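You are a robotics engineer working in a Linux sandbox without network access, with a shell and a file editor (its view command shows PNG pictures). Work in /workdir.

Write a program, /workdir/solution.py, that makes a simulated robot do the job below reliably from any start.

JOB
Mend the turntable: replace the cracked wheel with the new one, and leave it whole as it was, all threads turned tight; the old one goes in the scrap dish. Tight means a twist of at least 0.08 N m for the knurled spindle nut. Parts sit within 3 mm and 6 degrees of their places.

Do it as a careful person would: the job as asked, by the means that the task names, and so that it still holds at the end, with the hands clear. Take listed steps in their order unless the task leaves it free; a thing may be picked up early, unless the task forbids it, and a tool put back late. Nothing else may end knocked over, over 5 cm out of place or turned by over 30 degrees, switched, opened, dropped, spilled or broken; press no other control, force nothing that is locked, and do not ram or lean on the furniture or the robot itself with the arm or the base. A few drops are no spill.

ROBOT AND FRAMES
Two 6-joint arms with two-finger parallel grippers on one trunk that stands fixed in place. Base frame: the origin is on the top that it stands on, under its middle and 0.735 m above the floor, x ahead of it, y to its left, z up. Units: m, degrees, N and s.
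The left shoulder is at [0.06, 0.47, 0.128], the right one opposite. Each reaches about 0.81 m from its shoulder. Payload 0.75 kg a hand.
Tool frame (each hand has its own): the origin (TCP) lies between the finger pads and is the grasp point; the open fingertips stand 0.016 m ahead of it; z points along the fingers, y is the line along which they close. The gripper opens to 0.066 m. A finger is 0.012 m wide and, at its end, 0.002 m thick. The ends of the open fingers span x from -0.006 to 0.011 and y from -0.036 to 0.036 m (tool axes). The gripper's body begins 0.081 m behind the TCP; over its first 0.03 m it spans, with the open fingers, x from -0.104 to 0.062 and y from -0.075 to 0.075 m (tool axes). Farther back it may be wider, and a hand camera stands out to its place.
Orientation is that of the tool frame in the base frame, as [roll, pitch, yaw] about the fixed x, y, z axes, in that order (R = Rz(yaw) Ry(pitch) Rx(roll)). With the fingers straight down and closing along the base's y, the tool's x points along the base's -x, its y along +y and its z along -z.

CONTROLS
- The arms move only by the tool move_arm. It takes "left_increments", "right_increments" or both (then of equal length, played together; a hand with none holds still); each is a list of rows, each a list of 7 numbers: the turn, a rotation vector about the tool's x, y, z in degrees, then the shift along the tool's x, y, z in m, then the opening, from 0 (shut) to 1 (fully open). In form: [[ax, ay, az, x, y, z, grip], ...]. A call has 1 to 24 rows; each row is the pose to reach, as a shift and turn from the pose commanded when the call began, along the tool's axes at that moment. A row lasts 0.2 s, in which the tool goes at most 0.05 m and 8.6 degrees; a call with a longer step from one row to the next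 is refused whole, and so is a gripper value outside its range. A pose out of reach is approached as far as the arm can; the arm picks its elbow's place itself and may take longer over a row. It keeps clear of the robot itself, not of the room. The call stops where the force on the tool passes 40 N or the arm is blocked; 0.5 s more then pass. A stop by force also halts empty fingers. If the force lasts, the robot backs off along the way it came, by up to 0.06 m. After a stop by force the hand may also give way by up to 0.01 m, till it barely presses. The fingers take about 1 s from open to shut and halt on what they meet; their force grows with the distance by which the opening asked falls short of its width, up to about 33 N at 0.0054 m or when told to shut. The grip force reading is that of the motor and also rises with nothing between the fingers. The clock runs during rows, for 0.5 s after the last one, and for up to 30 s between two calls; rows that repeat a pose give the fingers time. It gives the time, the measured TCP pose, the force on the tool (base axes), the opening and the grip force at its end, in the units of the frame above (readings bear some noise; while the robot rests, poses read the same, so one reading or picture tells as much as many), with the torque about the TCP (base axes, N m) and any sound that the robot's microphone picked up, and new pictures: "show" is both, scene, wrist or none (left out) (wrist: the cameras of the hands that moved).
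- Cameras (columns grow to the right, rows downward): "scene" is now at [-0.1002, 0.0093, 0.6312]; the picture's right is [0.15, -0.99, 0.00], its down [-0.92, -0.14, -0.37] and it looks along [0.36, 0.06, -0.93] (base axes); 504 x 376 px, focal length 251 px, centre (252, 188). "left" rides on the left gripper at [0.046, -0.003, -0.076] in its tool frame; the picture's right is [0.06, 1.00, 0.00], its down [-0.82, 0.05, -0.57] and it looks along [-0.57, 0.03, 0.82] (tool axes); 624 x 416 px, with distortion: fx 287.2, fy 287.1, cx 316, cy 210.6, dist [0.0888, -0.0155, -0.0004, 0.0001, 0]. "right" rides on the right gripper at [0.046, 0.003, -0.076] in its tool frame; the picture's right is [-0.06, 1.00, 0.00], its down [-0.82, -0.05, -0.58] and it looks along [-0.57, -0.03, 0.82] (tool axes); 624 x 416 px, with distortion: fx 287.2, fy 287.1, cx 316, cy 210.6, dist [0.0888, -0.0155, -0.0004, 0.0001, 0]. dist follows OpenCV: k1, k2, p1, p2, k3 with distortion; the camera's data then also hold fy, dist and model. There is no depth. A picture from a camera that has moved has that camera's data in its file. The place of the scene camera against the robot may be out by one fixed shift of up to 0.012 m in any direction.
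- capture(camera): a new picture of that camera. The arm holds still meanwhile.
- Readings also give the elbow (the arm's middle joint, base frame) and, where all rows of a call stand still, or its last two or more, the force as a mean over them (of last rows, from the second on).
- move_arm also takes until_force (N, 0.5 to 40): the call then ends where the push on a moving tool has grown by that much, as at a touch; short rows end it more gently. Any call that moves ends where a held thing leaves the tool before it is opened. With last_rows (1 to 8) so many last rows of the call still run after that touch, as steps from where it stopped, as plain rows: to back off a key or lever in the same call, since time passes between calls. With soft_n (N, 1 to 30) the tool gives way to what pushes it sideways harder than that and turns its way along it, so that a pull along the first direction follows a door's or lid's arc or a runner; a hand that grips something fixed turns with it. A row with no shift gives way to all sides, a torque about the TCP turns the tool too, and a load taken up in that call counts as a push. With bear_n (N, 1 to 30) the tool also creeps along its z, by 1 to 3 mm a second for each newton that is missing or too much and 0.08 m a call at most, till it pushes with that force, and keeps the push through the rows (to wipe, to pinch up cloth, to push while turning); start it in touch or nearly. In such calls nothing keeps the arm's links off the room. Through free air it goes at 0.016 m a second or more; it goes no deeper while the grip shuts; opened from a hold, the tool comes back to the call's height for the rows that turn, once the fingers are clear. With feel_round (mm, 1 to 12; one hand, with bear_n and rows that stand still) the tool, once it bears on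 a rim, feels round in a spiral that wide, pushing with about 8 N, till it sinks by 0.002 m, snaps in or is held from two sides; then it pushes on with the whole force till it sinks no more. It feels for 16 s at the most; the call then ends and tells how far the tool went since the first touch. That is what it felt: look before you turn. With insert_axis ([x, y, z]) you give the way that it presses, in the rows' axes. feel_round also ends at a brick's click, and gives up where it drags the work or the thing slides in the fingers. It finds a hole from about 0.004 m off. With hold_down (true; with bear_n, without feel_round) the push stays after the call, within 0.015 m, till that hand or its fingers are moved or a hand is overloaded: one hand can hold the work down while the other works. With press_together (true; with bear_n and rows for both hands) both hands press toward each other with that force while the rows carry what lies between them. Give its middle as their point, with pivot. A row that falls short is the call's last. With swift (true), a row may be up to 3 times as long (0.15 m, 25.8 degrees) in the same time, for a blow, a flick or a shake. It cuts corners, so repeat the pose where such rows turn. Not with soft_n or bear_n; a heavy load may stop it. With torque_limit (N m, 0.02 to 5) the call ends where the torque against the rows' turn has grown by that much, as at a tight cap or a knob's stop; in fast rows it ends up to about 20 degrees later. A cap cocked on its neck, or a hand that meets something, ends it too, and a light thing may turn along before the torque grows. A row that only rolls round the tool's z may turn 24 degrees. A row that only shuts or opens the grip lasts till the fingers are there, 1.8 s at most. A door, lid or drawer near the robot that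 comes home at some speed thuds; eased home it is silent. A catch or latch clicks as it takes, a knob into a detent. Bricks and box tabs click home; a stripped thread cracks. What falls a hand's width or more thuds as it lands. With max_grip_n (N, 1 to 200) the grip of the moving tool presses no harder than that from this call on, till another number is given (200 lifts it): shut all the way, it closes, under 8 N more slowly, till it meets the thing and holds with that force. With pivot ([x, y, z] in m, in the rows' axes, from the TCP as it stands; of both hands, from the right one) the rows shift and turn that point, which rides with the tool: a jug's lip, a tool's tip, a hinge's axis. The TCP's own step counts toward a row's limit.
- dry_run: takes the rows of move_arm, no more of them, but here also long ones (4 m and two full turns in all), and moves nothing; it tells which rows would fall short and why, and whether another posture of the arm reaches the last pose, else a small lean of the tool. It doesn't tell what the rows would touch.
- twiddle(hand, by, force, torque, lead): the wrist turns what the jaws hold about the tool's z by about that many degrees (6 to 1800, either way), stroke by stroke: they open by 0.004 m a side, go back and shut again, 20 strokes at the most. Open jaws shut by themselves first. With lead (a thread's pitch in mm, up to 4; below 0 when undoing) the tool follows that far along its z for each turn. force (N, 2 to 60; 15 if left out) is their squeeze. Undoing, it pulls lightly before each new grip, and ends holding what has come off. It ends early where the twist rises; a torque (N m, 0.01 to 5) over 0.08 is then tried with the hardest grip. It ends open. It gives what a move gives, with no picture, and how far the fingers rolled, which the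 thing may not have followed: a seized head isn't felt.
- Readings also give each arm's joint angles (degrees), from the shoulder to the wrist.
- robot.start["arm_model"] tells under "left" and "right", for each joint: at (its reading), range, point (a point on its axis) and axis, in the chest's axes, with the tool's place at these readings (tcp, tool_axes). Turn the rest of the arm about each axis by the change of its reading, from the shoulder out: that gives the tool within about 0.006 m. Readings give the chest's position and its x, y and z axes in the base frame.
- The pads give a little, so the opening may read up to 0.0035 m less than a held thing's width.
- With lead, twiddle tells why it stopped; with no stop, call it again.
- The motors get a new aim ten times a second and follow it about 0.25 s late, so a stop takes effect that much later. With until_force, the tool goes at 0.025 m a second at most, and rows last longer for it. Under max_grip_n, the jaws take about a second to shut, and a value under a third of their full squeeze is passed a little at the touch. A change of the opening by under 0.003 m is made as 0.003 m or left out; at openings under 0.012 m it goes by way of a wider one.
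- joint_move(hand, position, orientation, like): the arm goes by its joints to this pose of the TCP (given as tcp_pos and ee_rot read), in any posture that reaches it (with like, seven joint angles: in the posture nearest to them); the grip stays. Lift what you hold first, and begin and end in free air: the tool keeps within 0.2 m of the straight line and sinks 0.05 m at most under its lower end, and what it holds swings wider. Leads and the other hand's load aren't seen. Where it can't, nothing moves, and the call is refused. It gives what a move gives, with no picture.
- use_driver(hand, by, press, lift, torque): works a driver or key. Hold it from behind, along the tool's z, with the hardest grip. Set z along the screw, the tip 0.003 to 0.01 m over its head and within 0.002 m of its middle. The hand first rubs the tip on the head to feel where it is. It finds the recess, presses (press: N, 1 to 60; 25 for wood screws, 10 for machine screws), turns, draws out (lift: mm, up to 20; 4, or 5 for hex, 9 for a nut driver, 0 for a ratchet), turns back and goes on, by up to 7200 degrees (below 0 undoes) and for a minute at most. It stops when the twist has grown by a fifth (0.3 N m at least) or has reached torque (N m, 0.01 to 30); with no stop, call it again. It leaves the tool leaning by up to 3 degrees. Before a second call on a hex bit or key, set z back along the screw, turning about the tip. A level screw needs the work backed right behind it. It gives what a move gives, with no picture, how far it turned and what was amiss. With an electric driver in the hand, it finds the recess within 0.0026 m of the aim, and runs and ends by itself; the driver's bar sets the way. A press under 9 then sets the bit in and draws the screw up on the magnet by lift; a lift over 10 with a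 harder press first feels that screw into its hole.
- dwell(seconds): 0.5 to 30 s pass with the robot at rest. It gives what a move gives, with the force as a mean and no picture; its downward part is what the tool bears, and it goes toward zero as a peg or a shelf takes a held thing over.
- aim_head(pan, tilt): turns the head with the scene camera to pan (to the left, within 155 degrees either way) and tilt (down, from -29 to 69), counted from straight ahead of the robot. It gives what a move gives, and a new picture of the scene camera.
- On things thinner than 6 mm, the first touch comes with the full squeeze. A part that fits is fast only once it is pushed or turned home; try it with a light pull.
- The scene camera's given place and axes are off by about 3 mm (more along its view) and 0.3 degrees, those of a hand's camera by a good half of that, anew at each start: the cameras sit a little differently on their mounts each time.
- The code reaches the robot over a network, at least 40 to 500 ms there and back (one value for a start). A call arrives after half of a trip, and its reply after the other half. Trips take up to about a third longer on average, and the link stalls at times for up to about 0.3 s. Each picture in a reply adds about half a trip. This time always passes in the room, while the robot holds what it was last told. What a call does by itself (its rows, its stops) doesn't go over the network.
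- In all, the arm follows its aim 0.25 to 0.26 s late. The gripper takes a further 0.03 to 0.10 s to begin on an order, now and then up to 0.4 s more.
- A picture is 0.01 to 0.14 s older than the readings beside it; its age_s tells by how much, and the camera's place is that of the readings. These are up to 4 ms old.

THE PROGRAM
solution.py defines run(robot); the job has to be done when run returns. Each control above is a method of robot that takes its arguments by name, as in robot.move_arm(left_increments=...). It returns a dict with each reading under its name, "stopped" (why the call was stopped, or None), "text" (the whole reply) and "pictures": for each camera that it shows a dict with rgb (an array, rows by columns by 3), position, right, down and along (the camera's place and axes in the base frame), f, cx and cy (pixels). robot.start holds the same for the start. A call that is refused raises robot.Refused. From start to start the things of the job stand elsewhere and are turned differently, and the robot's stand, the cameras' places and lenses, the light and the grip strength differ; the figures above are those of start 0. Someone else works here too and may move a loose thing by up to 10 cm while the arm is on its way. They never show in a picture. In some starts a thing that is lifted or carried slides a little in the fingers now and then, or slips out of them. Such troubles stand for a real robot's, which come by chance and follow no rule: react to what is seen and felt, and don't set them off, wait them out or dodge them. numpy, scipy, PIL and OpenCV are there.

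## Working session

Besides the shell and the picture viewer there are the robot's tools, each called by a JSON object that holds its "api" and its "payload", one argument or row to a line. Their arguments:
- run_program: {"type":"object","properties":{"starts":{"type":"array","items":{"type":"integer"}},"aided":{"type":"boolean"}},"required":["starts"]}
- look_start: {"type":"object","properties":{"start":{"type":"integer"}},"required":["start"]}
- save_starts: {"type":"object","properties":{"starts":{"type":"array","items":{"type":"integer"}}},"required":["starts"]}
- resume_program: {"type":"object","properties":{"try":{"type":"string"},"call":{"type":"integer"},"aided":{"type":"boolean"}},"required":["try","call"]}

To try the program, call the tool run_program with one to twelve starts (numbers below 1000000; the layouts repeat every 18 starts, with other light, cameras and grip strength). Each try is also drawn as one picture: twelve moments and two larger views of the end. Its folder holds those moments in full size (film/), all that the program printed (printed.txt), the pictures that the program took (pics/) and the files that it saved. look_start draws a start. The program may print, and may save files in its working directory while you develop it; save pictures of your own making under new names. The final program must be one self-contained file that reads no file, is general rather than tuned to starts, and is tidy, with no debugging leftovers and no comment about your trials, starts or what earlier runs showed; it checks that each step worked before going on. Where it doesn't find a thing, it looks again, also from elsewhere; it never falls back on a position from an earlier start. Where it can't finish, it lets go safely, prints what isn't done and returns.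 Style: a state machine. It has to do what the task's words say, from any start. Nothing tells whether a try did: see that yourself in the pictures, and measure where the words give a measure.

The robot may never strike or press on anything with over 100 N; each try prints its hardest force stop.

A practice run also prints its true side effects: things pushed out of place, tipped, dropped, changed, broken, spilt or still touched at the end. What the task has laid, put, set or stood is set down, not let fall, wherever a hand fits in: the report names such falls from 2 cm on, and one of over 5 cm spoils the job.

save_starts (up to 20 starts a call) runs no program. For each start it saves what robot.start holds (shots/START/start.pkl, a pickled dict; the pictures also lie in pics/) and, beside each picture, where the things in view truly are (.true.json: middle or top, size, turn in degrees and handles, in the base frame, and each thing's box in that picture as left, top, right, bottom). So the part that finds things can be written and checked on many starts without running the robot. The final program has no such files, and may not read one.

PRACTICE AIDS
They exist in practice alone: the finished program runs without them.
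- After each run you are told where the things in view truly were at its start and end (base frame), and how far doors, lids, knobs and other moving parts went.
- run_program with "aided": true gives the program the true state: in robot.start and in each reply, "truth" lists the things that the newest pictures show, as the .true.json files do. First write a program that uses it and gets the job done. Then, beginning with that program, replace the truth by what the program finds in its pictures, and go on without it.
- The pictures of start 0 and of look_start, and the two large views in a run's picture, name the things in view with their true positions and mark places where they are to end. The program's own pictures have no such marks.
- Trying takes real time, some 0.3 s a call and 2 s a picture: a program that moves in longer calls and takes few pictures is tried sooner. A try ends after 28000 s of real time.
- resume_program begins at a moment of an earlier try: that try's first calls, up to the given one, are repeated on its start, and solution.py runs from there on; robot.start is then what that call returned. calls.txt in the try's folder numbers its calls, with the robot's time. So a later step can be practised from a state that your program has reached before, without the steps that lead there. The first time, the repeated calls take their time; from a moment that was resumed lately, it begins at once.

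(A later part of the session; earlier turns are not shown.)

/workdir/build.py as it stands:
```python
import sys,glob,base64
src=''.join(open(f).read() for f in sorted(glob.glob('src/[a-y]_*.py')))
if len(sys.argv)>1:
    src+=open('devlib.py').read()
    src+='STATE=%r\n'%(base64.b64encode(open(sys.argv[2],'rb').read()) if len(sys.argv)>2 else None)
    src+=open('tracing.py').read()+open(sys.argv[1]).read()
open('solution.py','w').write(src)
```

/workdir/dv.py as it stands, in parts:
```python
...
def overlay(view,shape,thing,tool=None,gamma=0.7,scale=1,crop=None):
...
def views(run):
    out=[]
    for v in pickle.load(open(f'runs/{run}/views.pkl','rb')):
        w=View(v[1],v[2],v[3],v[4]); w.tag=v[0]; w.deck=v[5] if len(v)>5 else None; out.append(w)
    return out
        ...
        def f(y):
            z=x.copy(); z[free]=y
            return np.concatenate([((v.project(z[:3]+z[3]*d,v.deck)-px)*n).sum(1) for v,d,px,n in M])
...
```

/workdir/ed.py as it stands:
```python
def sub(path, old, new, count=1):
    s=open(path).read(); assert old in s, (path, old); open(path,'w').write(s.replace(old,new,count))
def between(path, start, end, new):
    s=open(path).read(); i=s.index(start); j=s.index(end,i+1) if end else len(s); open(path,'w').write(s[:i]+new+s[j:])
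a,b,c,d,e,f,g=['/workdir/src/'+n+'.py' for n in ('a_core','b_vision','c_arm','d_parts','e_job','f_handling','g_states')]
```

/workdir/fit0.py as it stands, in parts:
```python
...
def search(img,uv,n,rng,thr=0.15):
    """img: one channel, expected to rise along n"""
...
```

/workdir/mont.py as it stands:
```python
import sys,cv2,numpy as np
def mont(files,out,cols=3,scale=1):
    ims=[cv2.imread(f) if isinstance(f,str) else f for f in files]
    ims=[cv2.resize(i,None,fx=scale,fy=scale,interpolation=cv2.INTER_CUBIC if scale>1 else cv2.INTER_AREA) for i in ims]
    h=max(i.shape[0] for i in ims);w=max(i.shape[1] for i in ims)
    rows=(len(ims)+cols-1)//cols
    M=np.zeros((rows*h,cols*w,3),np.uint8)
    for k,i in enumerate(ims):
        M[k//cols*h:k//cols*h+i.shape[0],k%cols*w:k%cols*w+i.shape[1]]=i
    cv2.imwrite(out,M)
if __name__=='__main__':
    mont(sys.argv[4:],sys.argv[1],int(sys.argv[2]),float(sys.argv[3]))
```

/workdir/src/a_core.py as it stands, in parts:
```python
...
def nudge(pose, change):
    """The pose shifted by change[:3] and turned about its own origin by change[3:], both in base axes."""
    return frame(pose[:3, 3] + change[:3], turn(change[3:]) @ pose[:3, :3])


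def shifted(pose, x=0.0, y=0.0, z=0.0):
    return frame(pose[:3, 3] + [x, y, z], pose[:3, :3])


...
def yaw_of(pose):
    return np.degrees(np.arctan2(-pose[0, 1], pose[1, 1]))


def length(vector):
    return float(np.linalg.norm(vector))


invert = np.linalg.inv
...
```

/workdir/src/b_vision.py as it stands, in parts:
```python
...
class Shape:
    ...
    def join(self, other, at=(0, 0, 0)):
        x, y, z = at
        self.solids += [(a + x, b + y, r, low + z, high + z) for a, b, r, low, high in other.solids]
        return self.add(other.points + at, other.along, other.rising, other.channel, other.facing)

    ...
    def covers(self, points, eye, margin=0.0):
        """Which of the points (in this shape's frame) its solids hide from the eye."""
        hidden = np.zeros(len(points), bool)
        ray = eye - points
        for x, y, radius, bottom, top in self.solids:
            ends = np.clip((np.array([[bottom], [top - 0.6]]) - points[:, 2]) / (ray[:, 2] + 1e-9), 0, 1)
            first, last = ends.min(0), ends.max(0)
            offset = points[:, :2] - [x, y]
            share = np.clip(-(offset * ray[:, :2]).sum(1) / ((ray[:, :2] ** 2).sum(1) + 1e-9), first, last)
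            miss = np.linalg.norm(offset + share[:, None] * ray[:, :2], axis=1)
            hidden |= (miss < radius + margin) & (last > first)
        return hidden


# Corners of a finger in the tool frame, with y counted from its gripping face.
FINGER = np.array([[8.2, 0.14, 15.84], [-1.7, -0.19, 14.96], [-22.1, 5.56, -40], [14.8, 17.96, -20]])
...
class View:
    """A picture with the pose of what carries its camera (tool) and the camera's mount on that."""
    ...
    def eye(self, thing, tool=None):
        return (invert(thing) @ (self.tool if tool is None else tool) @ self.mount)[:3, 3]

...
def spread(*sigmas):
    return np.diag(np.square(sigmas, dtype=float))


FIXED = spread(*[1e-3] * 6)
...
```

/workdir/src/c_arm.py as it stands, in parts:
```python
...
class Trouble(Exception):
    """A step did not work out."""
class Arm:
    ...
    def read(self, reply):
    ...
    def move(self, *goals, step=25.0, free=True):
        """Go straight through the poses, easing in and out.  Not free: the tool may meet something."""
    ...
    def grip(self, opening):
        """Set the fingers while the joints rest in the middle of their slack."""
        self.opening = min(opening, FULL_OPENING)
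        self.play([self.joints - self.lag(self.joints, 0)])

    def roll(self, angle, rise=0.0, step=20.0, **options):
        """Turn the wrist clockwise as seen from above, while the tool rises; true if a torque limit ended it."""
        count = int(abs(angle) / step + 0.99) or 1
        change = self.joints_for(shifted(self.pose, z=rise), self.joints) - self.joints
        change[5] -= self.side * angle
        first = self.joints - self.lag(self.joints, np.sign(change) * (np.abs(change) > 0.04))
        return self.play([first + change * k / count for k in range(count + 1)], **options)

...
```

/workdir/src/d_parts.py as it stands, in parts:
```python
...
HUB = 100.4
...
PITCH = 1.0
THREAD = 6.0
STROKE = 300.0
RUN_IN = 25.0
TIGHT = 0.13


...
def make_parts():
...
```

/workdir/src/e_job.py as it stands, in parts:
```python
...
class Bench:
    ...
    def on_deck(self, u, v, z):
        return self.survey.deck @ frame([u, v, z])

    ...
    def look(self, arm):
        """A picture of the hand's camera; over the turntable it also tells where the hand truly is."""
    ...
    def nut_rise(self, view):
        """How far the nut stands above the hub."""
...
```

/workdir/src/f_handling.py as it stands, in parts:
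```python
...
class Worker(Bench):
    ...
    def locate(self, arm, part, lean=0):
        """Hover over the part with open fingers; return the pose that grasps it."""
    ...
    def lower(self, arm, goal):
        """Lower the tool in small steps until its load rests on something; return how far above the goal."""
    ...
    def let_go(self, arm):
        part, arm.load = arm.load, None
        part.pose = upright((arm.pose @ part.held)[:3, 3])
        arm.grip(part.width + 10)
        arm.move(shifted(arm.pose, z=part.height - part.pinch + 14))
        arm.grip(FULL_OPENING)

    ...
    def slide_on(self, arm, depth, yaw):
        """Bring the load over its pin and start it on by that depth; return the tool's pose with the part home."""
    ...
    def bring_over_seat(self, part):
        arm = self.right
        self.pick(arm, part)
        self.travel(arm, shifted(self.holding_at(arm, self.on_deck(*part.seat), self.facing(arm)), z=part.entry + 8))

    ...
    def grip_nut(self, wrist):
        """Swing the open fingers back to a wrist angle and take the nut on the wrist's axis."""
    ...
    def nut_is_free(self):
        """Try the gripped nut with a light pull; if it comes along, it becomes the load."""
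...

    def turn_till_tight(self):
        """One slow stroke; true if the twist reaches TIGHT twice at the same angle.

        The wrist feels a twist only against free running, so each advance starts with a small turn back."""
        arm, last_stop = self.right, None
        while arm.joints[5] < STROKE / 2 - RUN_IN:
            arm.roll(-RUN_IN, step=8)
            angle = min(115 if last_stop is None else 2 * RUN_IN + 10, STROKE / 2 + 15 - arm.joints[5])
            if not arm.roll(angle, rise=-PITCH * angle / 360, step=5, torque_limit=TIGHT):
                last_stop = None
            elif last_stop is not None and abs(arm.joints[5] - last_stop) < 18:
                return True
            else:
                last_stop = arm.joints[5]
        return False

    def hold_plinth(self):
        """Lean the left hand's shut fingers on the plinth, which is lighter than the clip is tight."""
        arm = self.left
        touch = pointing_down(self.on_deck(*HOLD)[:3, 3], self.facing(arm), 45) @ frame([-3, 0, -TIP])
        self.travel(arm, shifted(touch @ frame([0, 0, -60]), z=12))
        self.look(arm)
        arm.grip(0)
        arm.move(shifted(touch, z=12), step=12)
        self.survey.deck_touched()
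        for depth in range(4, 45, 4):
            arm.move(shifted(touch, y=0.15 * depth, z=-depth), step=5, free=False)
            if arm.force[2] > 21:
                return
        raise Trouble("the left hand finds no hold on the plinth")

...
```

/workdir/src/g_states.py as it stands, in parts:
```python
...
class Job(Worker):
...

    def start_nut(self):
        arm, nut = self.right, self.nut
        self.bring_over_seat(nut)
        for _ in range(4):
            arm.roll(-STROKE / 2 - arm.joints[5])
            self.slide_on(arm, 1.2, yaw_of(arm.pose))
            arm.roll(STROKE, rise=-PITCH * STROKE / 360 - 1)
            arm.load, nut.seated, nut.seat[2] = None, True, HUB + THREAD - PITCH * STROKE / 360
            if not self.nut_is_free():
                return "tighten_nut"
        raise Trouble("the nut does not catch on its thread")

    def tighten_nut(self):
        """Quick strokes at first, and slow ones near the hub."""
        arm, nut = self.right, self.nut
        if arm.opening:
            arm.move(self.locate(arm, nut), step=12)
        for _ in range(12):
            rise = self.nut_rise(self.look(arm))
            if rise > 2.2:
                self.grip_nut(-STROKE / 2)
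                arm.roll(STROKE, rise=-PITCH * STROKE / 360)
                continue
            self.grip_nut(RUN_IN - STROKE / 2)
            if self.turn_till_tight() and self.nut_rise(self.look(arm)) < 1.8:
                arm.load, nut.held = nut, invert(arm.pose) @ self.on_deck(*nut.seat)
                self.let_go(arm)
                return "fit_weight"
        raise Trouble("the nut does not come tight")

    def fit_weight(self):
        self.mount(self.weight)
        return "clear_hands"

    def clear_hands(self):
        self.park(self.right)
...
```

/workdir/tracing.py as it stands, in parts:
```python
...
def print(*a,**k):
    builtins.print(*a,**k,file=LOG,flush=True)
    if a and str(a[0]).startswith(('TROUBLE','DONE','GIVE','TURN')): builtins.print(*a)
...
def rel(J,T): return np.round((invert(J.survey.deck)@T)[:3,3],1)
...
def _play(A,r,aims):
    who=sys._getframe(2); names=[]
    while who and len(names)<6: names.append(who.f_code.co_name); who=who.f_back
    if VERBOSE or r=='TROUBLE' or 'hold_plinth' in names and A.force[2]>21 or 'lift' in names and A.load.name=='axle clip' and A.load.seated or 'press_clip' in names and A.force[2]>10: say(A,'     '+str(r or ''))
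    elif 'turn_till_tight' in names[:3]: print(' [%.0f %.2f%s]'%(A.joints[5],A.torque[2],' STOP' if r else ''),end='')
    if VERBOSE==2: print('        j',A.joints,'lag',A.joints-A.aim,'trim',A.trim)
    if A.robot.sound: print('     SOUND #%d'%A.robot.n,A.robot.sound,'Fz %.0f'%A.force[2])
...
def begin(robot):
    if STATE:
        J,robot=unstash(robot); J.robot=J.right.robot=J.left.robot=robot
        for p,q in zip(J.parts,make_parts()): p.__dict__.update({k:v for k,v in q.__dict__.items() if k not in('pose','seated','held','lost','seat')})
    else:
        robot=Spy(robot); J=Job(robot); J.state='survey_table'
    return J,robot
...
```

```bash
cd /workdir && cat devlib.py dv.py && ls runs | tail -20 && ls runs/037_start104 | head -40
```

```text
# ======== development only
import re, pickle, base64, sys, traceback
np.set_printoptions(precision=2,suppress=True,linewidth=200)
class Spy:
    def __init__(s,robot,n0=0): s.r=robot; s.start=robot.start; s.Refused=robot.Refused; s.n=n0; s.last=robot.start; s.log=[]
    def __getattr__(s,k):
        if k.startswith('__'): raise AttributeError(k)
        f=getattr(s.r,k)
        def g(**kw):
            r=f(**kw); s.n+=1; s.last={**s.last,**r}; s.sound=[l for l in r.get('text','').split('\n') if re.search('heard',l)]; return r
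        return g
    def __reduce__(s): return (int,(0,))
def true(robot,*names):
    for t in robot.last.get('truth') or []:
        if any(n in t['name'] for n in names) and 'centre' in t: print('   TRUE',t['name'],t['centre'],t['size'],'yaw',t['yaw'],'tilt',t['tilt'],t['foot_top_z'])
def say(arm,tag='',goal=None):
    T=arm.pose
    print('#%d %.0fs'%(arm.robot.n,arm.robot.last['time_s']),tag,arm.name[0],'p',T[:3,3],'yaw %.1f'%yaw_of(T),'z',np.degrees(T[:2,2]),'w %.1f'%arm.width,'F',arm.force,'Tz',arm.torque[2],*(['miss',gap(goal,T)[:3]] if goal is not None else []))
VIEWS=[]
def keep(view,tag=''):
    VIEWS.append((tag,view.picture,view.tool.copy(),view.mount,view.opening))
def dumpviews(): pickle.dump(VIEWS,open('views.pkl','wb'))
def module():
    import types; m=types.ModuleType(__name__); m.__dict__.update(globals()); sys.modules[__name__]=m
def unstash(robot):
    module(); obj,n=pickle.loads(base64.b64decode(STATE)); return obj,Spy(robot,n)
def stash(obj,robot):
    module()
    pickle.dump((obj,robot.n),open('state%03d.pkl'%robot.n,'wb')); print('stash',robot.n)
"""offline helpers"""
import sys,pickle,json,glob
exec(''.join(open(f).read() for f in sorted(glob.glob('/workdir/src/[a-y]_*.py'))))
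from mont import mont
np.set_printoptions(precision=2,suppress=True,linewidth=200)
def readpose(r,h): return frame(1000*np.array(r[h+'_tcp_pos']),Rotation.from_euler('xyz',r[h+'_ee_rot'],degrees=True).as_matrix())
def overlay(view,shape,thing,tool=None,gamma=0.7,scale=1,crop=None):
    im=(255*(view.picture['rgb'][...,::-1]/255.)**gamma).astype(np.uint8)
    k=view.shows(shape.points,thing,tool)&shape.seen_from(view.eye(thing,tool))
    uv=view.project(shape.points[k],thing,tool)
    if crop:
        c=view.project(shape.points.mean(0),thing,tool); im=cv2.getRectSubPix(im,(crop,crop),tuple(np.round(c)+0.5*(1-crop%2))); uv=uv-(np.round(c)+0.5*(1-crop%2)-(crop-1)/2)
    im=cv2.resize(im,None,fx=scale,fy=scale,interpolation=cv2.INTER_CUBIC)
    for u in (uv+.5)*scale-.5: cv2.circle(im,tuple(np.int32(np.round(u*16))),14,(0,0,255),-1,cv2.LINE_AA,4)
    return im
PAL=[(0,0,220),(0,150,0),(220,0,0),(0,160,220),(180,0,180),(160,160,0),(0,0,0),(120,120,120),(0,80,140),(140,80,0)]
def plot(x,y,c=0,title='',w=230,h=170):
    x,y=np.asarray(x,float),np.asarray(y,float); im=np.full((h,w,3),255,np.uint8); c=np.broadcast_to(c,len(x))
    for a,b,k in zip(x,y,c): cv2.circle(im,(int(8+(a-x.min())/(np.ptp(x)+1e-9)*(w-16)),int(h-16-(b-y.min())/(np.ptp(y)+1e-9)*(h-32))),2,PAL[int(k)%10],-1)
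    cv2.putText(im,'%s y %.2f..%.2f'%(title,y.min(),y.max()),(2,11),0,.4,(0,0,0)); cv2.putText(im,'x %.2f..%.2f'%(x.min(),x.max()),(2,h-3),0,.4,(0,0,0)); cv2.rectangle(im,(0,0),(w-1,h-1),(0,0,0)); return im
def views(run):
    out=[]
    for v in pickle.load(open(f'runs/{run}/views.pkl','rb')):
        w=View(v[1],v[2],v[3],v[4]); w.tag=v[0]; w.deck=v[5] if len(v)>5 else None; out.append(w)
    return out
def crop(v,T,X,size=160,scale=3,marks=None,gamma=.75):
    c=np.round(v.project(np.array(X,float),T)); im=(255*(v.picture['rgb'][...,::-1]/255.)**gamma).astype(np.uint8)
    im=cv2.resize(cv2.getRectSubPix(im,(size+1,size+1),tuple(c)),None,fx=scale,fy=scale,interpolation=cv2.INTER_CUBIC)
    if marks is not None:
        for u in (v.project(marks,T)-c+size/2+.5)*scale-.5: cv2.circle(im,tuple(np.int32(np.round(u*16))),16,(0,0,255),-1,cv2.LINE_AA,4)
    return im
def ringfit(vs,x0,inward,ch=LIGHT,solids=(),reaches=(6,3,2,2),free=(0,1,2,3),name=''):
    from scipy.optimize import least_squares
    x=np.array(x0,float); free=list(free)
    for reach in reaches:
        M=[]
        for v in vs:
            s=Shape().ring(x[3],x[2],inward,ch,60,x[:2]); s.solids=list(solids)
            P,px,n,vis=v.edges(s,v.deck,v.tool,reach); M.append((v,(P-x[:3])/x[3],px,n))
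        def f(y):
            z=x.copy(); z[free]=y
            return np.concatenate([((v.project(z[:3]+z[3]*d,v.deck)-px)*n).sum(1) for v,d,px,n in M])
        r=least_squares(f,x[free],loss='cauchy',f_scale=max(.25,reach/8)); x[free]=r.x
    print(name,x,'n',len(r.fun),'med %.2f'%np.median(abs(r.fun))); return x
def ortho(v,T,z,x0,x1,y0,y1,res,gamma=.75):
    xs=np.arange(x0,x1,res); ys=np.arange(y1,y0,-res)
    X=np.stack(np.broadcast_arrays(xs[None,:],ys[:,None],z),-1); uv=v.project(X,T).astype(np.float32)
    return (255*(cv2.remap(v.picture['rgb'][...,::-1].copy(),uv,None,cv2.INTER_LINEAR)/255.)**gamma).astype(np.uint8)

def bundle(items,g,sig,reaches=(8,5,3,2,2),vs=(3,3,3,1,1,1),quiet=False):
    """items: (view, builder(g)); view.deck = frame of the shape. refines g (dict) and view.tool"""
    names=list(sig); g=dict(g); g0=dict(g); Pi=np.diag(1/np.square(vs))
    for reach in reaches:
        H=np.diag([1/sig[n]**2 for n in names]); b=H@[g[n]-g0[n] for n in names]; back=[]; res=[]
        for v,build in items:
            s=build(g); x,C,sh=v.fit(s,v.deck,block_diag(spread(*vs),FIXED),(reach,)); v.tool=nudge(v.tool,x[:6]); v.share=sh
            k,px,n,vis=v.edges(s,v.deck,v.tool,reach)
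            f=lambda P,T:((v.project(P[k],v.deck,T)-px)*n).sum(1)
            r=f(s.points,v.tool); A=np.array([f(s.points,nudge(v.tool,.01*u))-r for u in np.eye(6)]).T/.01
            G=np.array([f(build({**g,m:g[m]+.01}).points,v.tool)-r for m in names]).T/.01
            w=16/(1+(r/max(.4,reach*.15))**2)**2; AA=invert(A.T@(w[:,None]*A)+Pi); AG=A.T@(w[:,None]*G)
            H+=G.T@(w[:,None]*G)-AG.T@AA@AG; b+=G.T@(w*r)-AG.T@AA@(A.T@(w*r)); back.append((v,AA,AG,A.T@(w*r))); res.append(r); v.res=(k,r)
        d=-np.linalg.solve(H,b)
        for m,e in zip(names,d): g[m]+=e
        for v,AA,AG,Ar in back: v.tool=nudge(v.tool,-AA@(Ar+AG@d))
    sd=np.sqrt(np.diag(invert(H)))
    print('median px %.3f'%np.median(abs(np.concatenate(res))),' '.join('%s=%.2f(%.2f)'%(m,g[m],e) for m,e in zip(names,sd)))
    if not quiet: print('shares',np.array([v.share for v,_ in items]))
    return g
027_start0
027_start12
027_start2
027_start3
028_start3
029_start12
030_start12
031_start12
032_start104
032_start105
032_start107
032_start109
033_start104
034_start104
035_start104
036_start109
037_start104
037_start110
037_start111
037_start114
calls.pkl
calls.txt
film
film.png
log.txt
pics
printed.txt
solution.py
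state000.pkl
state004.pkl
state015.pkl
state036.pkl
state091.pkl
state103.pkl
state125.pkl
state171.pkl
state191.pkl
state216.pkl
state240.pkl
state267.pkl
state282.pkl
state291.pkl
state303.pkl
state319.pkl
state345.pkl
state393.pkl
state405.pkl
state480.pkl
state500.pkl
state521.pkl
state552.pkl
state553.pkl
views.pkl
```

```bash
cd /workdir && cat > e9.py <<'EOF'
def run(robot):
    J,robot=begin(robot); arm=J.right; nut=J.nut
    def yaw():
        J.look(arm); return [(t['yaw']) for t in robot.last['truth'] if 'nut' in t['name']]
    def tz(tag):
        a=[arm.torque[2]]
        for s in (0.5,0.5,0.5,3,3,3): arm.read(robot.dwell(seconds=s)); a.append(arm.torque[2])
        print('TURN',tag,'j %.1f'%arm.joints[5],'lag %.2f'%(arm.aim[5]-arm.joints[5]),np.array(a),'at',rel(J,arm.pose)[:2],'yaw',yaw())
    J.nut_rise(J.look(arm)); J.grip_nut(-95); tz('gripped')
    arm.roll(8); tz('push')
    arm.roll(-55,step=14); tz('back')
    for k in range(3):
        r=arm.roll(138,rise=-138/360,step=6,torque_limit=0.12); tz('fwd %s'%r)
        if r: break
        arm.roll(-55,step=14); tz('back')
    J.grip_nut(-95); tz('gripped')
    for k in range(3): arm.roll(8); tz('push')
    arm.grip(33); tz('open')
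EOF
python3 build.py e9.py runs/036_start109/state510.pkl
```

```text
(no output)
```

{"api": "resume_program", "payload": {
  "try": "036_start109",
  "call": 510,
  "aided": true
}}

```text
start 109: the program ran to its end; ended at 1084 s after 98 calls; force stops 0; side effects: none; picture: runs/038_start109/film.png
truly, at the start (base frame, m): turntable middle [0.2, -0.124, 0.054], turned 83.0 degrees; new wheel middle [0.242, 0.125, 0.017], turned 73.0 degrees; platter middle [0.196, -0.159, 0.08], turned 83.0 degrees; record weight middle [0.196, -0.159, 0.117], turned 83.0 degrees; turntable scrap top [0.03, 0.214, 0.004], turned 72.0 degrees
truly, at the end (base frame, m): turntable middle [0.199, -0.128, 0.054], turned 83.0 degrees; platter middle [0.194, -0.163, 0.08], turned 82.0 degrees; record weight middle [-0.001, -0.281, 0.017], turned 83.0 degrees; knurled spindle nut middle [0.195, -0.162, 0.106], turned -39.0 degrees; cracked wheel middle [0.032, 0.215, 0.009], turned 83.0 degrees; turntable scrap top [0.03, 0.213, 0.004], turned 72.0 degrees; spares tray middle [0.22, 0.169, 0.006], turned 73.0 degrees; scrap dish middle [0.03, 0.213, 0.011], turned 72.0 degrees; turntable leaflet middle [-0.189, 0.04, 0.133], turned 87.0 degrees
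TURN gripped j -93.7 lag -0.30 [-0.03 -0.09 -0.06 -0.03 -0.01 -0.06 -0.05] at [0.4 0.9] yaw [60.0]
TURN push j -85.8 lag 0.36 [ 0.   -0.01  0.01  0.03  0.04  0.03  0.03] at [0.3 0.1] yaw [51.0]
TURN back j -140.7 lag -0.32 [-0.11 -0.04 -0.05 -0.04 -0.03 -0.04 -0.02] at [-0.3  0.3] yaw [105.0]
TURN fwd False j -3.4 lag 0.98 [0.2  0.18 0.17 0.14 0.15 0.15 0.14] at [ 0.6 -0.7] yaw [-33.0]
TURN back j -58.3 lag -0.28 [-0.05 -0.02 -0.04 -0.05 -0.08 -0.06 -0.09] at [0.2 0.4] yaw [22.0]
TURN fwd True j 9.0 lag 0.50 [-0.18 -0.21 -0.2  -0.2  -0.21 -0.23 -0.18] at [ 0.2 -0.8] yaw [-33.0]
TURN gripped j -95.7 lag 0.77 [-0.12 -0.11 -0.09 -0.07 -0.07 -0.06 -0.08] at [-0.1  0.7] yaw [-33.0]
TURN push j -88.6 lag 1.67 [0.21 0.19 0.11 0.17 0.15 0.21 0.14] at [0.3 0.2] yaw [-39.0]
TURN push j -81.6 lag 1.79 [0.42 0.42 0.37 0.32 0.24 0.26 0.2 ] at [0.4 0.3] yaw [-39.0]
TURN push j -75.0 lag 2.26 [0.28 0.33 0.29 0.33 0.32 0.28 0.28] at [0.6 0.5] yaw [-40.0]
TURN open j -75.3 lag 0.81 [-0.03 -0.02 -0.02  0.01 -0.01 -0.01 -0.02] at [0.5 0.4] yaw [-39.0]
```

```bash
cd /workdir && sed -n '/== start_nut/,/== tighten/p' runs/037_start104/log.txt | cut -c1-200; sed -n '356,392p' runs/037_start104/calls.txt | cut -c1-200
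```

```text
== start_nut 578s stash 345
  #347 v63 r
     spot spindle nut 0.69 0.90 ([-1.5, -191.8, 0.1], [-67.1, 190.3, 0.1])
     width 20.5 #351 yaw 89 lean 0 grip 32.1
  #354 v64 r
     load spindle nut 0.65 [ 0.4 -0.1  0.1 -0.   0. ] at [ 2.3 -0.1 19.2]
  #358 v65 r 0.91 [ 0.4  0.2 -0.  -0.1 -0.1  0.1] deck [ 189.4 -127.3]
     load spindle nut 0.56 [ 0.4  0.3 -1.3 -0.  -0. ] at [ 2.8  0.2 17.8]
  #365 v66 r 0.96 [ 0.2  0.1  1.  -0.1 -0.  -0. ] deck [ 189.1 -127.1]
     load spindle nut 0.65 [ 1.3 -0.3  0.7  0.  -0. ] at [ 4.  -0.1 18.5]
  #375 v67 r 0.99 [-0.   0.1 -0.5  0.3 -0.1  0. ] deck [ 189.2 -127.3]
     load spindle nut 0.60 [-1.1  0.1  0.6  0.  -0. ] at [ 2.9  0.  19. ]
  #386 v68 r 0.98 [ 0.2  0.2  0.  -0.   0.   0. ] deck [ 188.3 -128.2]
     load spindle nut 0.82 [-0.6 -0.   0.2  0.   0. ] at [ 2.3 -0.  19.2]
#389 637s      TROUBLE r p [ 187.62 -129.2   127.94] yaw -138.4 z [0.47 0.6 ] w 20.5 F [ 1.1  0.1 -1.5] Tz 0.02
TROUBLE #389 start_nut the right arm was stopped in row 3 (right hand): the force on the tool passed its limit at 40 N (the readings are from after the s
== start_nut 643s stash 393
  #397 v69 r 0.99 [-0.1 -0.3 -0.4 -0.1 -0.   0.1] deck [ 188.6 -127.8]
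     load spindle nut 0.58 [-0.7 -0.  -0.1 -0.  -0. ] at [ 1.6 -0.1 19.1]
     on #400 [0.   0.   6.78] [ 1.6  1.7 11.2]
  #402 v70 r 0.86 [-0.   0.1 -0.2  0.2 -0.  -0. ] deck [ 188.6 -127.9]
     rise 6.85 0.78 0.78
  #404 v71 r 0.94 [ 0.2  0.2  0.1 -0.  -0.1 -0.1] deck [ 188.5 -128.1]
     rise 5.93 0.78 0.86
== tighten_nut 665s stash 405
356 599.8 s move_arm
357 602.3 s move_arm
358 602.7 s capture
359 604.0 s move_arm
360 605.4 s move_arm
361 606.4 s move_arm
362 607.4 s move_arm
363 609.0 s move_arm
364 610.1 s move_arm
365 610.4 s capture
366 611.7 s move_arm
367 612.7 s move_arm
368 613.8 s move_arm
369 615.4 s move_arm
370 616.6 s move_arm
371 617.6 s move_arm
372 618.7 s move_arm
373 620.2 s move_arm
374 621.2 s move_arm
375 621.5 s capture
376 622.8 s move_arm
377 624.4 s move_arm
378 625.6 s move_arm
379 626.6 s move_arm
380 627.6 s move_arm
381 628.6 s move_arm
382 629.7 s move_arm
383 630.7 s move_arm
384 632.1 s move_arm
385 633.1 s move_arm
386 633.4 s capture
387 634.7 s move_arm
388 635.9 s move_arm
389 637.3 s move_arm
390 639.1 s dwell
391 641.3 s move_arm
392 642.3 s move_arm
```

```bash
cd /workdir && cat > t19.py <<'EOF'
from dv import *
run=sys.argv[1]; V=pickle.load(open(f'runs/{run}/views.pkl','rb')); parts={p.name:p for p in make_parts()}
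ims=[]
for i in map(int,sys.argv[2:]):
    v=V[i]; part=parts[v[11]]; held=v[10]
    nxt=next((w[10] for w in V[i+1:i+2] if w[11]==v[11]),held)
    bare=View(v[1],np.eye(4),v[3],v[4])
    ims.append(overlay(bare,part.shape,nxt,scale=3,crop=110)); print(i,held[:3,3],nxt[:3,3])
cv2.imwrite('v/a.png',np.vstack([np.hstack(ims[k:k+3]+[ims[0]*0]*(3-len(ims[k:k+3]))) for k in range(0,len(ims),3)]))
EOF
python3 t19.py 037_start104 64 65 66 67 68 69; cat runs/037_start104/printed.txt | cut -c1-200 | tail
```

```text
64 [ 1.9   0.   19.08] [ 2.34 -0.12 19.15]
65 [ 2.34 -0.12 19.15] [ 2.79  0.19 17.8 ]
66 [ 2.79  0.19 17.8 ] [ 4.04 -0.13 18.48]
67 [ 4.04 -0.13 18.48] [ 2.89  0.01 19.04]
68 [ 2.89  0.01 19.04] [ 2.29 -0.03 19.19]
69 [ 2.29 -0.03 19.19] [ 2.29 -0.03 19.19]
TROUBLE #278 fit_clip the axle clip does not sit well in the fingers
TROUBLE #313 fit_platter the right arm was stopped in row 6 (right hand): the held thing left the tool; the commanded pose is now the measured one
TROUBLE #389 start_nut the right arm was stopped in row 3 (right hand): the force on the tool passed its limit at 40 N (the readings are from after the s
TROUBLE #474 tighten_nut the right arm was stopped in row 18 (right hand): the held thing left the tool; the commanded pose is now the measured one
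TROUBLE #494 tighten_nut the right arm was stopped in row 16 (right hand): the held thing left the tool; the commanded pose is now the measured one
DONE
```

View /workdir/v/a.png

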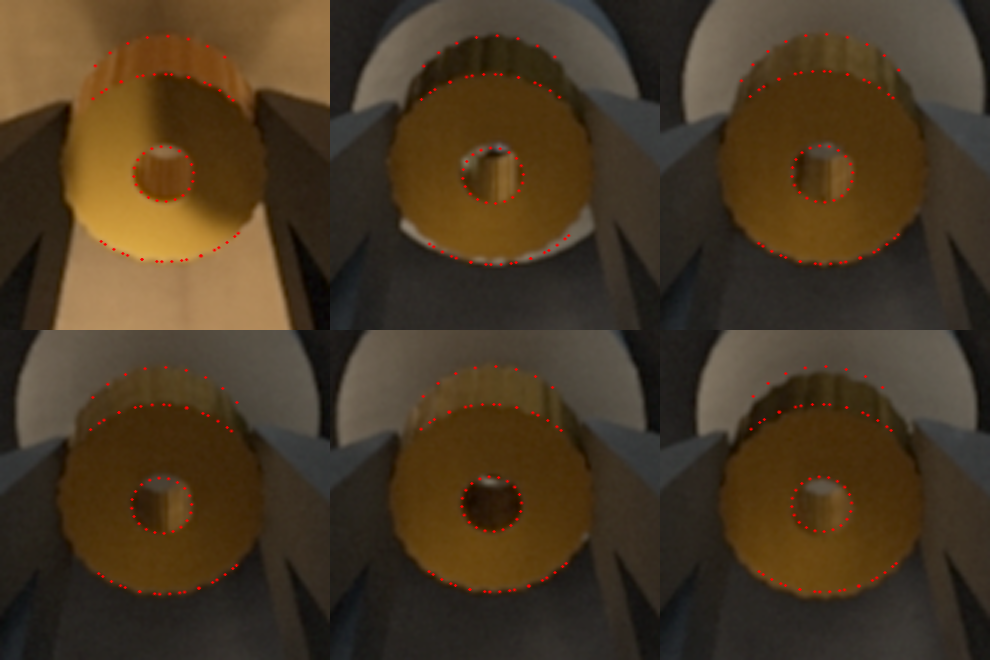

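```bash
cd /workdir && cat > t20.py <<'EOF'
from dv import *
import dv, types
from concurrent.futures import ProcessPoolExecutor
parts={p.name:p for p in make_parts()}
old_bf=behind_fingers
def new_bf(points,opening,eye,margin=0.025): return old_bf(points,opening,eye,margin)&(np.abs(points[:,1])>opening/2+1)
def see(v,part,held,mode):
    dv.behind_fingers=new_bf if mode else old_bf
    bare=View(v[1],np.eye(4),v[3],v[4])
    def fit(tilt,x,z,s=3,reaches=(5,3,2)):
        prior=block_diag(FIXED,spread(s,0.7,s,min(tilt,1),tilt,0.01))
        c,_,sh=bare.fit(part.shape,held,prior,reaches,[0]*6+[x,0,z,0,0,0]); return sh-0.01*length(c[6:]),c[6:]
    sh,c=max((fit(4,x,z) for x in (0,-2,2) for z in (0,4,8)),key=lambda f:f[0])
    if length(c[3:])<2.5: sh,c=fit(0.2,c[0],c[2])
    if mode==2:
        s2,c2=fit(0.2,0,0,3,(2,2))
        if s2>sh-0.03: sh,c=s2,c2
    return sh,nudge(held,c)
def do(run):
    V=pickle.load(open(f'runs/{run}/views.pkl','rb')); out=[]; seq=[]
    log=open(f'runs/{run}/log.txt').read().split('\n'); idx=[]
    import re
    for a,b in zip(log,log[1:]):
        m=re.search(r'#\d+ v(\d+)',a)
        if m and b.startswith('     load'): idx.append(int(m.group(1)))
    last=None
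    for i in idx:
        v=V[i]; part=parts[v[11]]
        if last!=(v[11],v[0]) : H=[v[10]]*3; out.append(f'{run[4:]} {v[11]} {v[0]} start {v[10][:3,3]}')
        last=(v[11],v[0]); s='   v%d'%i
        for m in range(3):
            sh,H[m]=see(v,part,H[m],m); s+='  | %.2f %5.1f %4.1f %4.1f t%4.1f'%(sh,*H[m][:3,3],np.degrees(np.arccos(min(1,abs(H[m][2,2])))))
        out.append(s)
    return '\n'.join(out)
if __name__=='__main__':
    with ProcessPoolExecutor(4) as ex: open('v/t20.txt','w').write('\n'.join(ex.map(do,sys.argv[1:])))
EOF
time python3 t20.py 037_start104 037_start110 037_start111 037_start114; awk '/start \[/{p=($0~/fit_|start_nut/)} p' v/t20.txt | cut -c1-130
```

```text
start104 new wheel fit_new_wheel start [ 1.57  0.   18.42]
   v47  | 1.00   1.7 -0.1 18.6 t 0.2  | 0.93   1.7 -0.1 18.6 t 0.2  | 0.93   1.7 -0.1 18.6 t 0.2
   v48  | 0.96   1.6 -0.1 18.6 t 0.2  | 0.92   1.6 -0.1 18.6 t 0.2  | 0.92   1.6 -0.1 18.6 t 0.2
start104 axle clip fit_clip start [ 2.49  0.   17.61]
   v51  | 0.57   2.1 -0.1 18.9 t 0.1  | 0.82   2.0 -0.2 19.1 t 0.1  | 0.82   2.0 -0.2 19.1 t 0.1
   v52  | 0.33   3.7 -0.0 14.4 t 0.1  | 0.68   2.6 -0.1 17.7 t 0.1  | 0.72   2.6 -0.0 17.6 t 0.1
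   v53  | 0.54   2.4 -0.2 18.4 t 0.1  | 0.66   2.4 -0.1 18.4 t 0.1  | 0.66   2.4 -0.1 18.4 t 0.1
start104 platter fit_platter start [ 2.28  0.   45.69]
   v57  | 0.91   2.1  0.2 45.8 t 0.4  | 0.93   2.2  0.2 45.8 t 0.4  | 0.93   2.2  0.2 45.8 t 0.4
   v60  | 0.95   3.0 -0.1 44.6 t 0.3  | 0.96   3.0 -0.1 44.6 t 0.3  | 0.96   3.0 -0.1 44.6 t 0.3
   v61  | 0.91   3.0 -0.1 44.6 t 0.4  | 0.94   3.0 -0.1 44.6 t 0.3  | 0.93   3.0 -0.1 44.6 t 0.3
start104 spindle nut start_nut start [ 1.9   0.   19.08]
   v64  | 0.65   2.3 -0.1 19.2 t 0.4  | 0.64   2.2 -0.1 19.3 t 0.4  | 0.65   2.2 -0.1 19.3 t 0.4
   v65  | 0.55   2.8  0.2 17.8 t 0.4  | 0.64   2.4  0.0 18.7 t 0.5  | 0.68   2.1 -0.1 19.4 t 0.4
   v66  | 0.63   4.0 -0.1 18.5 t 0.5  | 0.71   4.0 -0.0 18.5 t 0.5  | 0.71   4.0 -0.0 18.5 t 0.5
   v67  | 0.59   2.9  0.0 19.0 t 0.5  | 0.59   3.0  0.1 18.9 t 0.5  | 0.58   3.1  0.1 18.7 t 0.5
   v68  | 0.81   2.3 -0.0 19.2 t 0.4  | 0.81   2.0 -0.1 19.7 t 0.5  | 0.79   2.1 -0.1 19.5 t 0.5
   v69  | 0.57   1.6 -0.1 19.1 t 0.5  | 0.68   1.5 -0.1 19.4 t 0.5  | 0.67   1.5 -0.1 19.3 t 0.5
start104 record weight fit_weight start [ 4.7   0.   36.87]
   v85  | 0.72   4.8 -0.3 37.4 t 3.8  | 0.71   4.8 -0.3 37.5 t 3.9  | 0.71   4.8 -0.3 37.5 t 3.9
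   v86  | 0.74   4.1 -0.2 36.4 t 0.9  | 0.76   4.1 -0.3 37.5 t 1.3  | 0.76   4.1 -0.3 37.5 t 1.3
start110 new wheel fit_new_wheel start [ 3.6   0.   17.74]
   v47  | 1.00   3.5 -0.0 18.1 t 0.4  | 0.99   3.5 -0.0 18.1 t 0.4  | 0.99   3.5 -0.0 18.1 t 0.4
   v48  | 0.98   3.5 -0.0 18.1 t 0.4  | 0.96   3.5 -0.0 18.1 t 0.4  | 0.94   3.5 -0.0 18.1 t 0.4
start110 axle clip fit_clip start [ 2.29  0.   17.32]
   v51  | 0.57   1.8 -0.0 18.6 t 0.2  | 0.85   1.8 -0.1 18.6 t 0.2  | 0.85   1.8 -0.1 18.6 t 0.2
   v52  | 0.50   1.9 -0.2 18.5 t 0.2  | 0.76   2.0  0.0 18.2 t 0.2  | 0.76   2.0  0.0 18.2 t 0.2
start110 platter fit_platter start [ 2.64  0.   44.28]
   v56  | 0.93   2.1  0.4 44.8 t 0.7  | 0.98   2.1  0.4 44.8 t 0.8  | 0.98   2.1  0.4 44.8 t 0.8
   v57  | 0.85   2.1  0.4 44.9 t 0.8  | 0.85   2.1  0.4 44.8 t 0.8  | 0.85   2.1  0.4 44.8 t 0.8
start110 spindle nut start_nut start [ 0.59  0.   18.01]
   v60  | 0.81   1.4 -0.0 17.5 t 0.2  | 0.77   1.5 -0.1 17.3 t 0.2  | 0.77   1.5 -0.1 17.3 t 0.2
   v61  | 0.56   1.4  0.1 17.6 t 0.2  | 0.59   1.3  0.0 17.7 t 0.2  | 0.61   1.3  0.0 17.7 t 0.2
start110 record weight fit_weight start [ 3.59  0.   36.73]
   v77  | 0.76   3.9 -0.3 37.4 t 3.6  | 0.64   2.9 -0.2 37.2 t 0.6  | 0.64   2.9 -0.2 37.2 t 0.6
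   v78  | 0.65   4.2 -0.3 40.0 t 3.6  | 0.77   3.3 -0.2 39.7 t 0.6  | 0.77   3.3 -0.2 39.7 t 0.6
start111 new wheel fit_new_wheel start [ 3.75  0.   16.99]
   v47  | 1.00   3.7 -0.1 16.7 t 0.1  | 0.99   3.7 -0.1 16.7 t 0.1  | 0.99   3.7 -0.1 16.7 t 0.1
   v48  | 0.97   3.7 -0.1 16.7 t 0.2  | 0.95   3.7 -0.1 16.7 t 0.2  | 0.96   3.7 -0.1 16.7 t 0.2
start111 axle clip fit_clip start [ 3.22  0.   16.9 ]
   v51  | 0.58   3.1 -0.1 17.5 t 0.1  | 0.93   3.1 -0.1 17.5 t 0.1  | 0.93   3.1 -0.1 17.5 t 0.1
   v52  | 0.58   3.2 -0.1 17.5 t 0.1  | 0.70   3.2 -0.0 17.4 t 0.1  | 0.70   3.2 -0.0 17.4 t 0.1
start111 platter fit_platter start [ 3.24  0.   44.93]
   v58  | 0.98   3.1  0.3 45.4 t 0.5  | 0.98   3.1  0.3 45.4 t 0.5  | 0.98   3.1  0.3 45.4 t 0.5
   v59  | 0.95   3.1  0.3 45.4 t 0.5  | 0.96   3.1  0.3 45.4 t 0.5  | 0.96   3.1  0.3 45.4 t 0.5
start111 spindle nut start_nut start [ 0.73  0.   18.11]
   v62  | 0.71   0.9  0.0 18.3 t 0.2  | 0.76   0.7 -0.1 18.7 t 0.2  | 0.76   0.7 -0.1 18.7 t 0.2
   v63  | 0.60   0.6 -0.1 18.8 t 0.2  | 0.71   0.7 -0.1 18.7 t 0.2  | 0.71   0.7 -0.1 18.7 t 0.2
start111 record weight fit_weight start [ 3.51  0.   36.19]
   v77  | 0.81   4.7 -0.4 38.2 t 5.4  | 0.76   4.4 -0.3 37.5 t 4.5  | 0.73   3.2 -0.1 36.8 t 0.5
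   v78  | 0.81   5.0 -0.3 37.4 t 5.4  | 0.83   3.2 -0.3 36.5 t 0.9  | 0.82   3.4 -0.1 36.4 t 0.5
start114 new wheel fit_new_wheel start [ 1.67  0.   17.31]
   v52  | 0.79   1.8 -0.2 17.5 t 0.0  | 0.78   1.8 -0.2 17.5 t 0.0  | 0.77   1.8 -0.2 17.5 t 0.0
   v53  | 0.77   1.8 -0.2 17.5 t 0.0  | 0.75   1.8 -0.2 17.5 t 0.0  | 0.76   1.8 -0.2 17.5 t 0.0
start114 axle clip fit_clip start [ 2.83  0.   16.98]
   v56  | 0.46   2.8 -0.2 20.6 t 0.1  | 0.77   3.0 -0.3 20.3 t 0.1  | 0.77   3.0 -0.3 20.3 t 0.1
   v57  | 0.41   3.2 -0.2 20.0 t 0.1  | 0.79   3.4 -0.2 19.3 t 0.1  | 0.79   3.4 -0.2 19.3 t 0.1
start114 platter fit_platter start [ 2.2   0.   45.37]
   v61  | 0.77   2.7  0.2 48.1 t 0.3  | 0.74   2.7  0.2 48.1 t 0.3  | 0.76   2.6  0.1 48.1 t 0.4
   v62  | 0.80   2.6  0.2 48.1 t 0.3  | 0.75   2.6  0.2 48.1 t 0.3  | 0.76   2.6  0.2 48.1 t 0.3
start114 spindle nut start_nut start [ 0.59  0.   18.63]
   v65  | 0.50   0.3 -0.0 19.5 t 0.1  | 0.52   0.3 -0.1 19.4 t 0.1  | 0.53   0.4 -0.1 19.3 t 0.1
   v66  | 0.49   0.9 -0.0 17.4 t 6.0  | 0.55   0.4 -0.1 19.2 t 0.1  | 0.55   0.4 -0.1 19.2 t 0.1
real	0m16.551s
user	0m28.631s
sys	0m1.337s
```

```bash
cd /workdir && python3 - <<'EOF'
from ed import *
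sub(b,"""    return hidden


def camera_pose""","""    return hidden & (np.abs(points[:, 1]) > opening / 2 + 1)


def camera_pose""")
sub(d,"RUN_IN = 25.0\nTIGHT = 0.13\n","RUN_IN = 55.0\nSNUG = 0.12\nTIGHT = 0.17\n")
between(f,"    def turn_till_tight(self):","    def hold_plinth",'''    def turn_till_snug(self):
        """One slow stroke, which ends where the nut meets the hub.

        The wrist feels a twist only against free running, so each advance starts with a turn back."""
        arm = self.right
        while arm.joints[5] < STROKE / 2 - 15:
            arm.roll(-RUN_IN, step=14)
            angle = min(138, STROKE / 2 + 10 - arm.joints[5])
            if arm.roll(angle, rise=-PITCH * angle / 360, step=6, torque_limit=SNUG) or arm.torque[2] > TIGHT:
                return

    def nut_is_tight(self):
        """Nudge the gripped nut on; true if it withstands twice the twist that is asked for."""
        twists = []
        for _ in range(3):
            self.right.roll(7)
            twists.append(self.right.torque[2])
        return np.mean(twists[1:]) > TIGHT

''')
between(g,"    def start_nut(self):","    def fit_weight",'''    def start_nut(self):
        arm, nut = self.right, self.nut
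        self.bring_over_seat(nut)
        for _ in range(4):
            arm.roll(-STROKE / 2 - arm.joints[5])
            home = self.slide_on(arm, -0.5, yaw_of(arm.pose))
            self.lower(arm, shifted(home, z=THREAD - 1))
            arm.roll(STROKE, rise=-PITCH * STROKE / 360 - 1)
            arm.load, nut.seated, nut.seat[2] = None, True, HUB + THREAD - PITCH * STROKE / 360
            if not self.nut_is_free():
                return "tighten_nut"
        raise Trouble("the nut does not catch on its thread")

    def tighten_nut(self):
        """Quick strokes at first; slow ones near the hub and after a trouble."""
        arm, nut = self.right, self.nut
        slow = arm.opening > 0
        if slow:
            arm.move(self.locate(arm, nut), step=12)
        for _ in range(16):
            rise = self.nut_rise(self.look(arm))
            slow = slow or rise < 2.2
            if not slow:
                self.grip_nut(-STROKE / 2)
                arm.roll(STROKE, rise=-PITCH * STROKE / 360)
                continue
            self.grip_nut(RUN_IN - STROKE / 2 - 21)
            if rise < 2.5 and self.nut_is_tight():
                arm.load, nut.held = nut, invert(arm.pose) @ self.on_deck(*nut.seat)
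                self.let_go(arm)
                return "fit_weight"
            self.turn_till_snug()
        raise Trouble("the nut does not come tight")

''')
sub('tracing.py',"'turn_till_tight' in names[:3]","'turn_till_snug' in names[:3] or 'nut_is_tight' in names[:3]")
EOF
sed -n '/== undo_nut/,/== remove_platter/p' runs/037_start114/log.txt | cut -c1-160
```

```text
== undo_nut 58s stash 35
  #37 v9 r 0.83 [ 0.5 -0.2 -0.5  0.  -0.   0.1] deck [ 172.8 -225.7]
     spot spindle nut 0.95 0.94 ([173.0, -225.3, 100.2], [0.4, -0.2, 100.2])
  #44 v10 r 0.84 [-0.   0.2  0.3 -0.  -0.1  0.1] deck [ 172.6 -226.2]
     rise 1.29 0.74 0.84
  #50 v11 r 0.81 [ 0.4  0.7 -0.1  0.1 -0.   0.1] deck [ 172.1 -227.4]
     rise 2.61 0.76 0.92
  #57 v12 r 0.83 [ 0.  -0.1 -0.1 -0.1 -0.   0. ] deck [ 172.  -227.5]
     rise 3.21 0.79 0.86
  #66 v13 r 0.81 [-0.  -0.   0.  -0.1  0.  -0. ] deck [ 171.9 -227.6]
     rise 4.25 0.78 0.92
  #72 v14 r 0.84 [ 0.   0.1 -0.3  0.2 -0.   0. ] deck [ 172.  -227.6]
     rise 5.03 0.78 0.96
  #77 v15 r 0.82 [-0.1 -0.1  0.3 -0.   0.   0. ] deck [ 172.  -227.5]
     rise 5.82 0.78 0.94
  #83 v16 r 0.83 [ 0.2  0.4  0.1  0.1 -0.1  0.1] deck [ 171.8 -228.3]
     rise 6.68 0.77 0.84
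  #85 v17 r 0.83 [ 0.3  0.6  0.  -0.1 -0.1 -0.1] deck [ 171.5 -228.7]
     rise 6.82 0.77 0.94
  #94 v18 r 0.85 [ 0.1  0.2 -0.   0.1  0.1  0.1] deck [ 171.2 -229. ]
     rise 7.65 0.39 0.31
TROUBLE #94 undo_nut the nut is not seen on the spindle
== undo_nut 173s stash 100
  #103 v19 r 0.83 [-0.1 -0.1  0.2 -0.1  0.1 -0.2] deck [ 171.2 -228.9]
     spot spindle nut 0.31 0.10 None
  #105 v20 r 0.69 [-0.6 -1.1  1.2 -0.  -0.1 -0. ] deck [ 169.6 -230.1]
     spot spindle nut 0.18 0.11 None
  #107 v21 r 0.85 [-2.7 -0.1 -0.8  0.1 -0.3 -0.1] deck [ 169.  -230.4]
     spot spindle nut 0.92 0.66 ([199.7, -209.4, 89.0], [20.9, -30.8, 89.0])
== remove_nut 190s stash 108
  #110 v22 r 0.86 [ 0.1 -0.2  0.3  0.1  0.   0. ] deck [ 169.  -230.4]
     spot spindle nut 0.91 0.75 ([199.7, -209.3, 88.9], [21.0, -30.8, 88.9])
     width 20.7 #115 yaw 50 lean 0 grip 29.2
  #118 v23 r 0.89 [ 0.2  0.  -0.1  0.2  0.   0.1] deck [ 169.1 -230.3]
     load spindle nut 0.65 [ 0.4  0.  -0.2  0.   0. ] at [-0.2  0.  17.4]
  #121 v24 r
     load spindle nut 0.57 [-0.7 -0.   1.2  0.   0. ] at [-0.8 -0.  18.6]
     lowered 0.9 [ 0.9 -5.8 19.8]
  #128 v25 r
     spot spindle nut 0.69 0.62 ([-4.5, -195.7, 0.6], [35.1, 173.5, 0.6])
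== remove_platter 215s stash 128
```

```bash
cd /workdir && cat > t21.py <<'EOF'
from dv import *
run=sys.argv[1]; V=pickle.load(open(f'runs/{run}/views.pkl','rb')); ims=[]
for i in map(int,sys.argv[2:]):
    v=V[i]; im=(255*(v[1]['rgb'][...,::-1]/255.)**.75).astype(np.uint8)[90:330,190:450].copy(); cv2.putText(im,str(i),(3,14),0,.5,(0,0,255)); ims.append(im); print(i,v[0],'#',v[7],'tool',(invert(v[5])@v[2])[:3,3],'w %.1f'%v[4])
cv2.imwrite('v/a.png',np.vstack([np.hstack(ims[k:k+4]+[ims[0]*0]*(4-len(ims[k:k+4]))) for k in range(0,len(ims),4)]))
EOF
python3 t21.py 037_start114 16 17 18 19; sed -n '84,101p' runs/037_start114/calls.txt | tr '\n' ';'
```

```text
16 undo_nut # 83 tool [ -0.72   0.99 125.36] w 20.6
17 undo_nut # 85 tool [ -0.62   1.05 125.91] w 20.6
18 undo_nut # 94 tool [  1.35  -2.43 129.6 ] w 20.4
19 undo_nut # 103 tool [  1.05   1.23 147.6 ] w 66.0
84 150.0 s move_arm;85 150.2 s capture;86 151.5 s move_arm;87 152.9 s move_arm;88 157.1 s move_arm;89 158.0 s move_arm;90 158.9 s move_arm;91 159.9 s move_arm;92 161.3 s move_arm;93 165.2 s move_arm;94 165.4 s capture;95 167.3 s dwell;96 168.2 s move_arm;97 170.1 s move_arm;98 171.1 s move_arm;99 172.0 s move_arm;100 172.9 s move_arm;101 178.4 s move_arm;
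```

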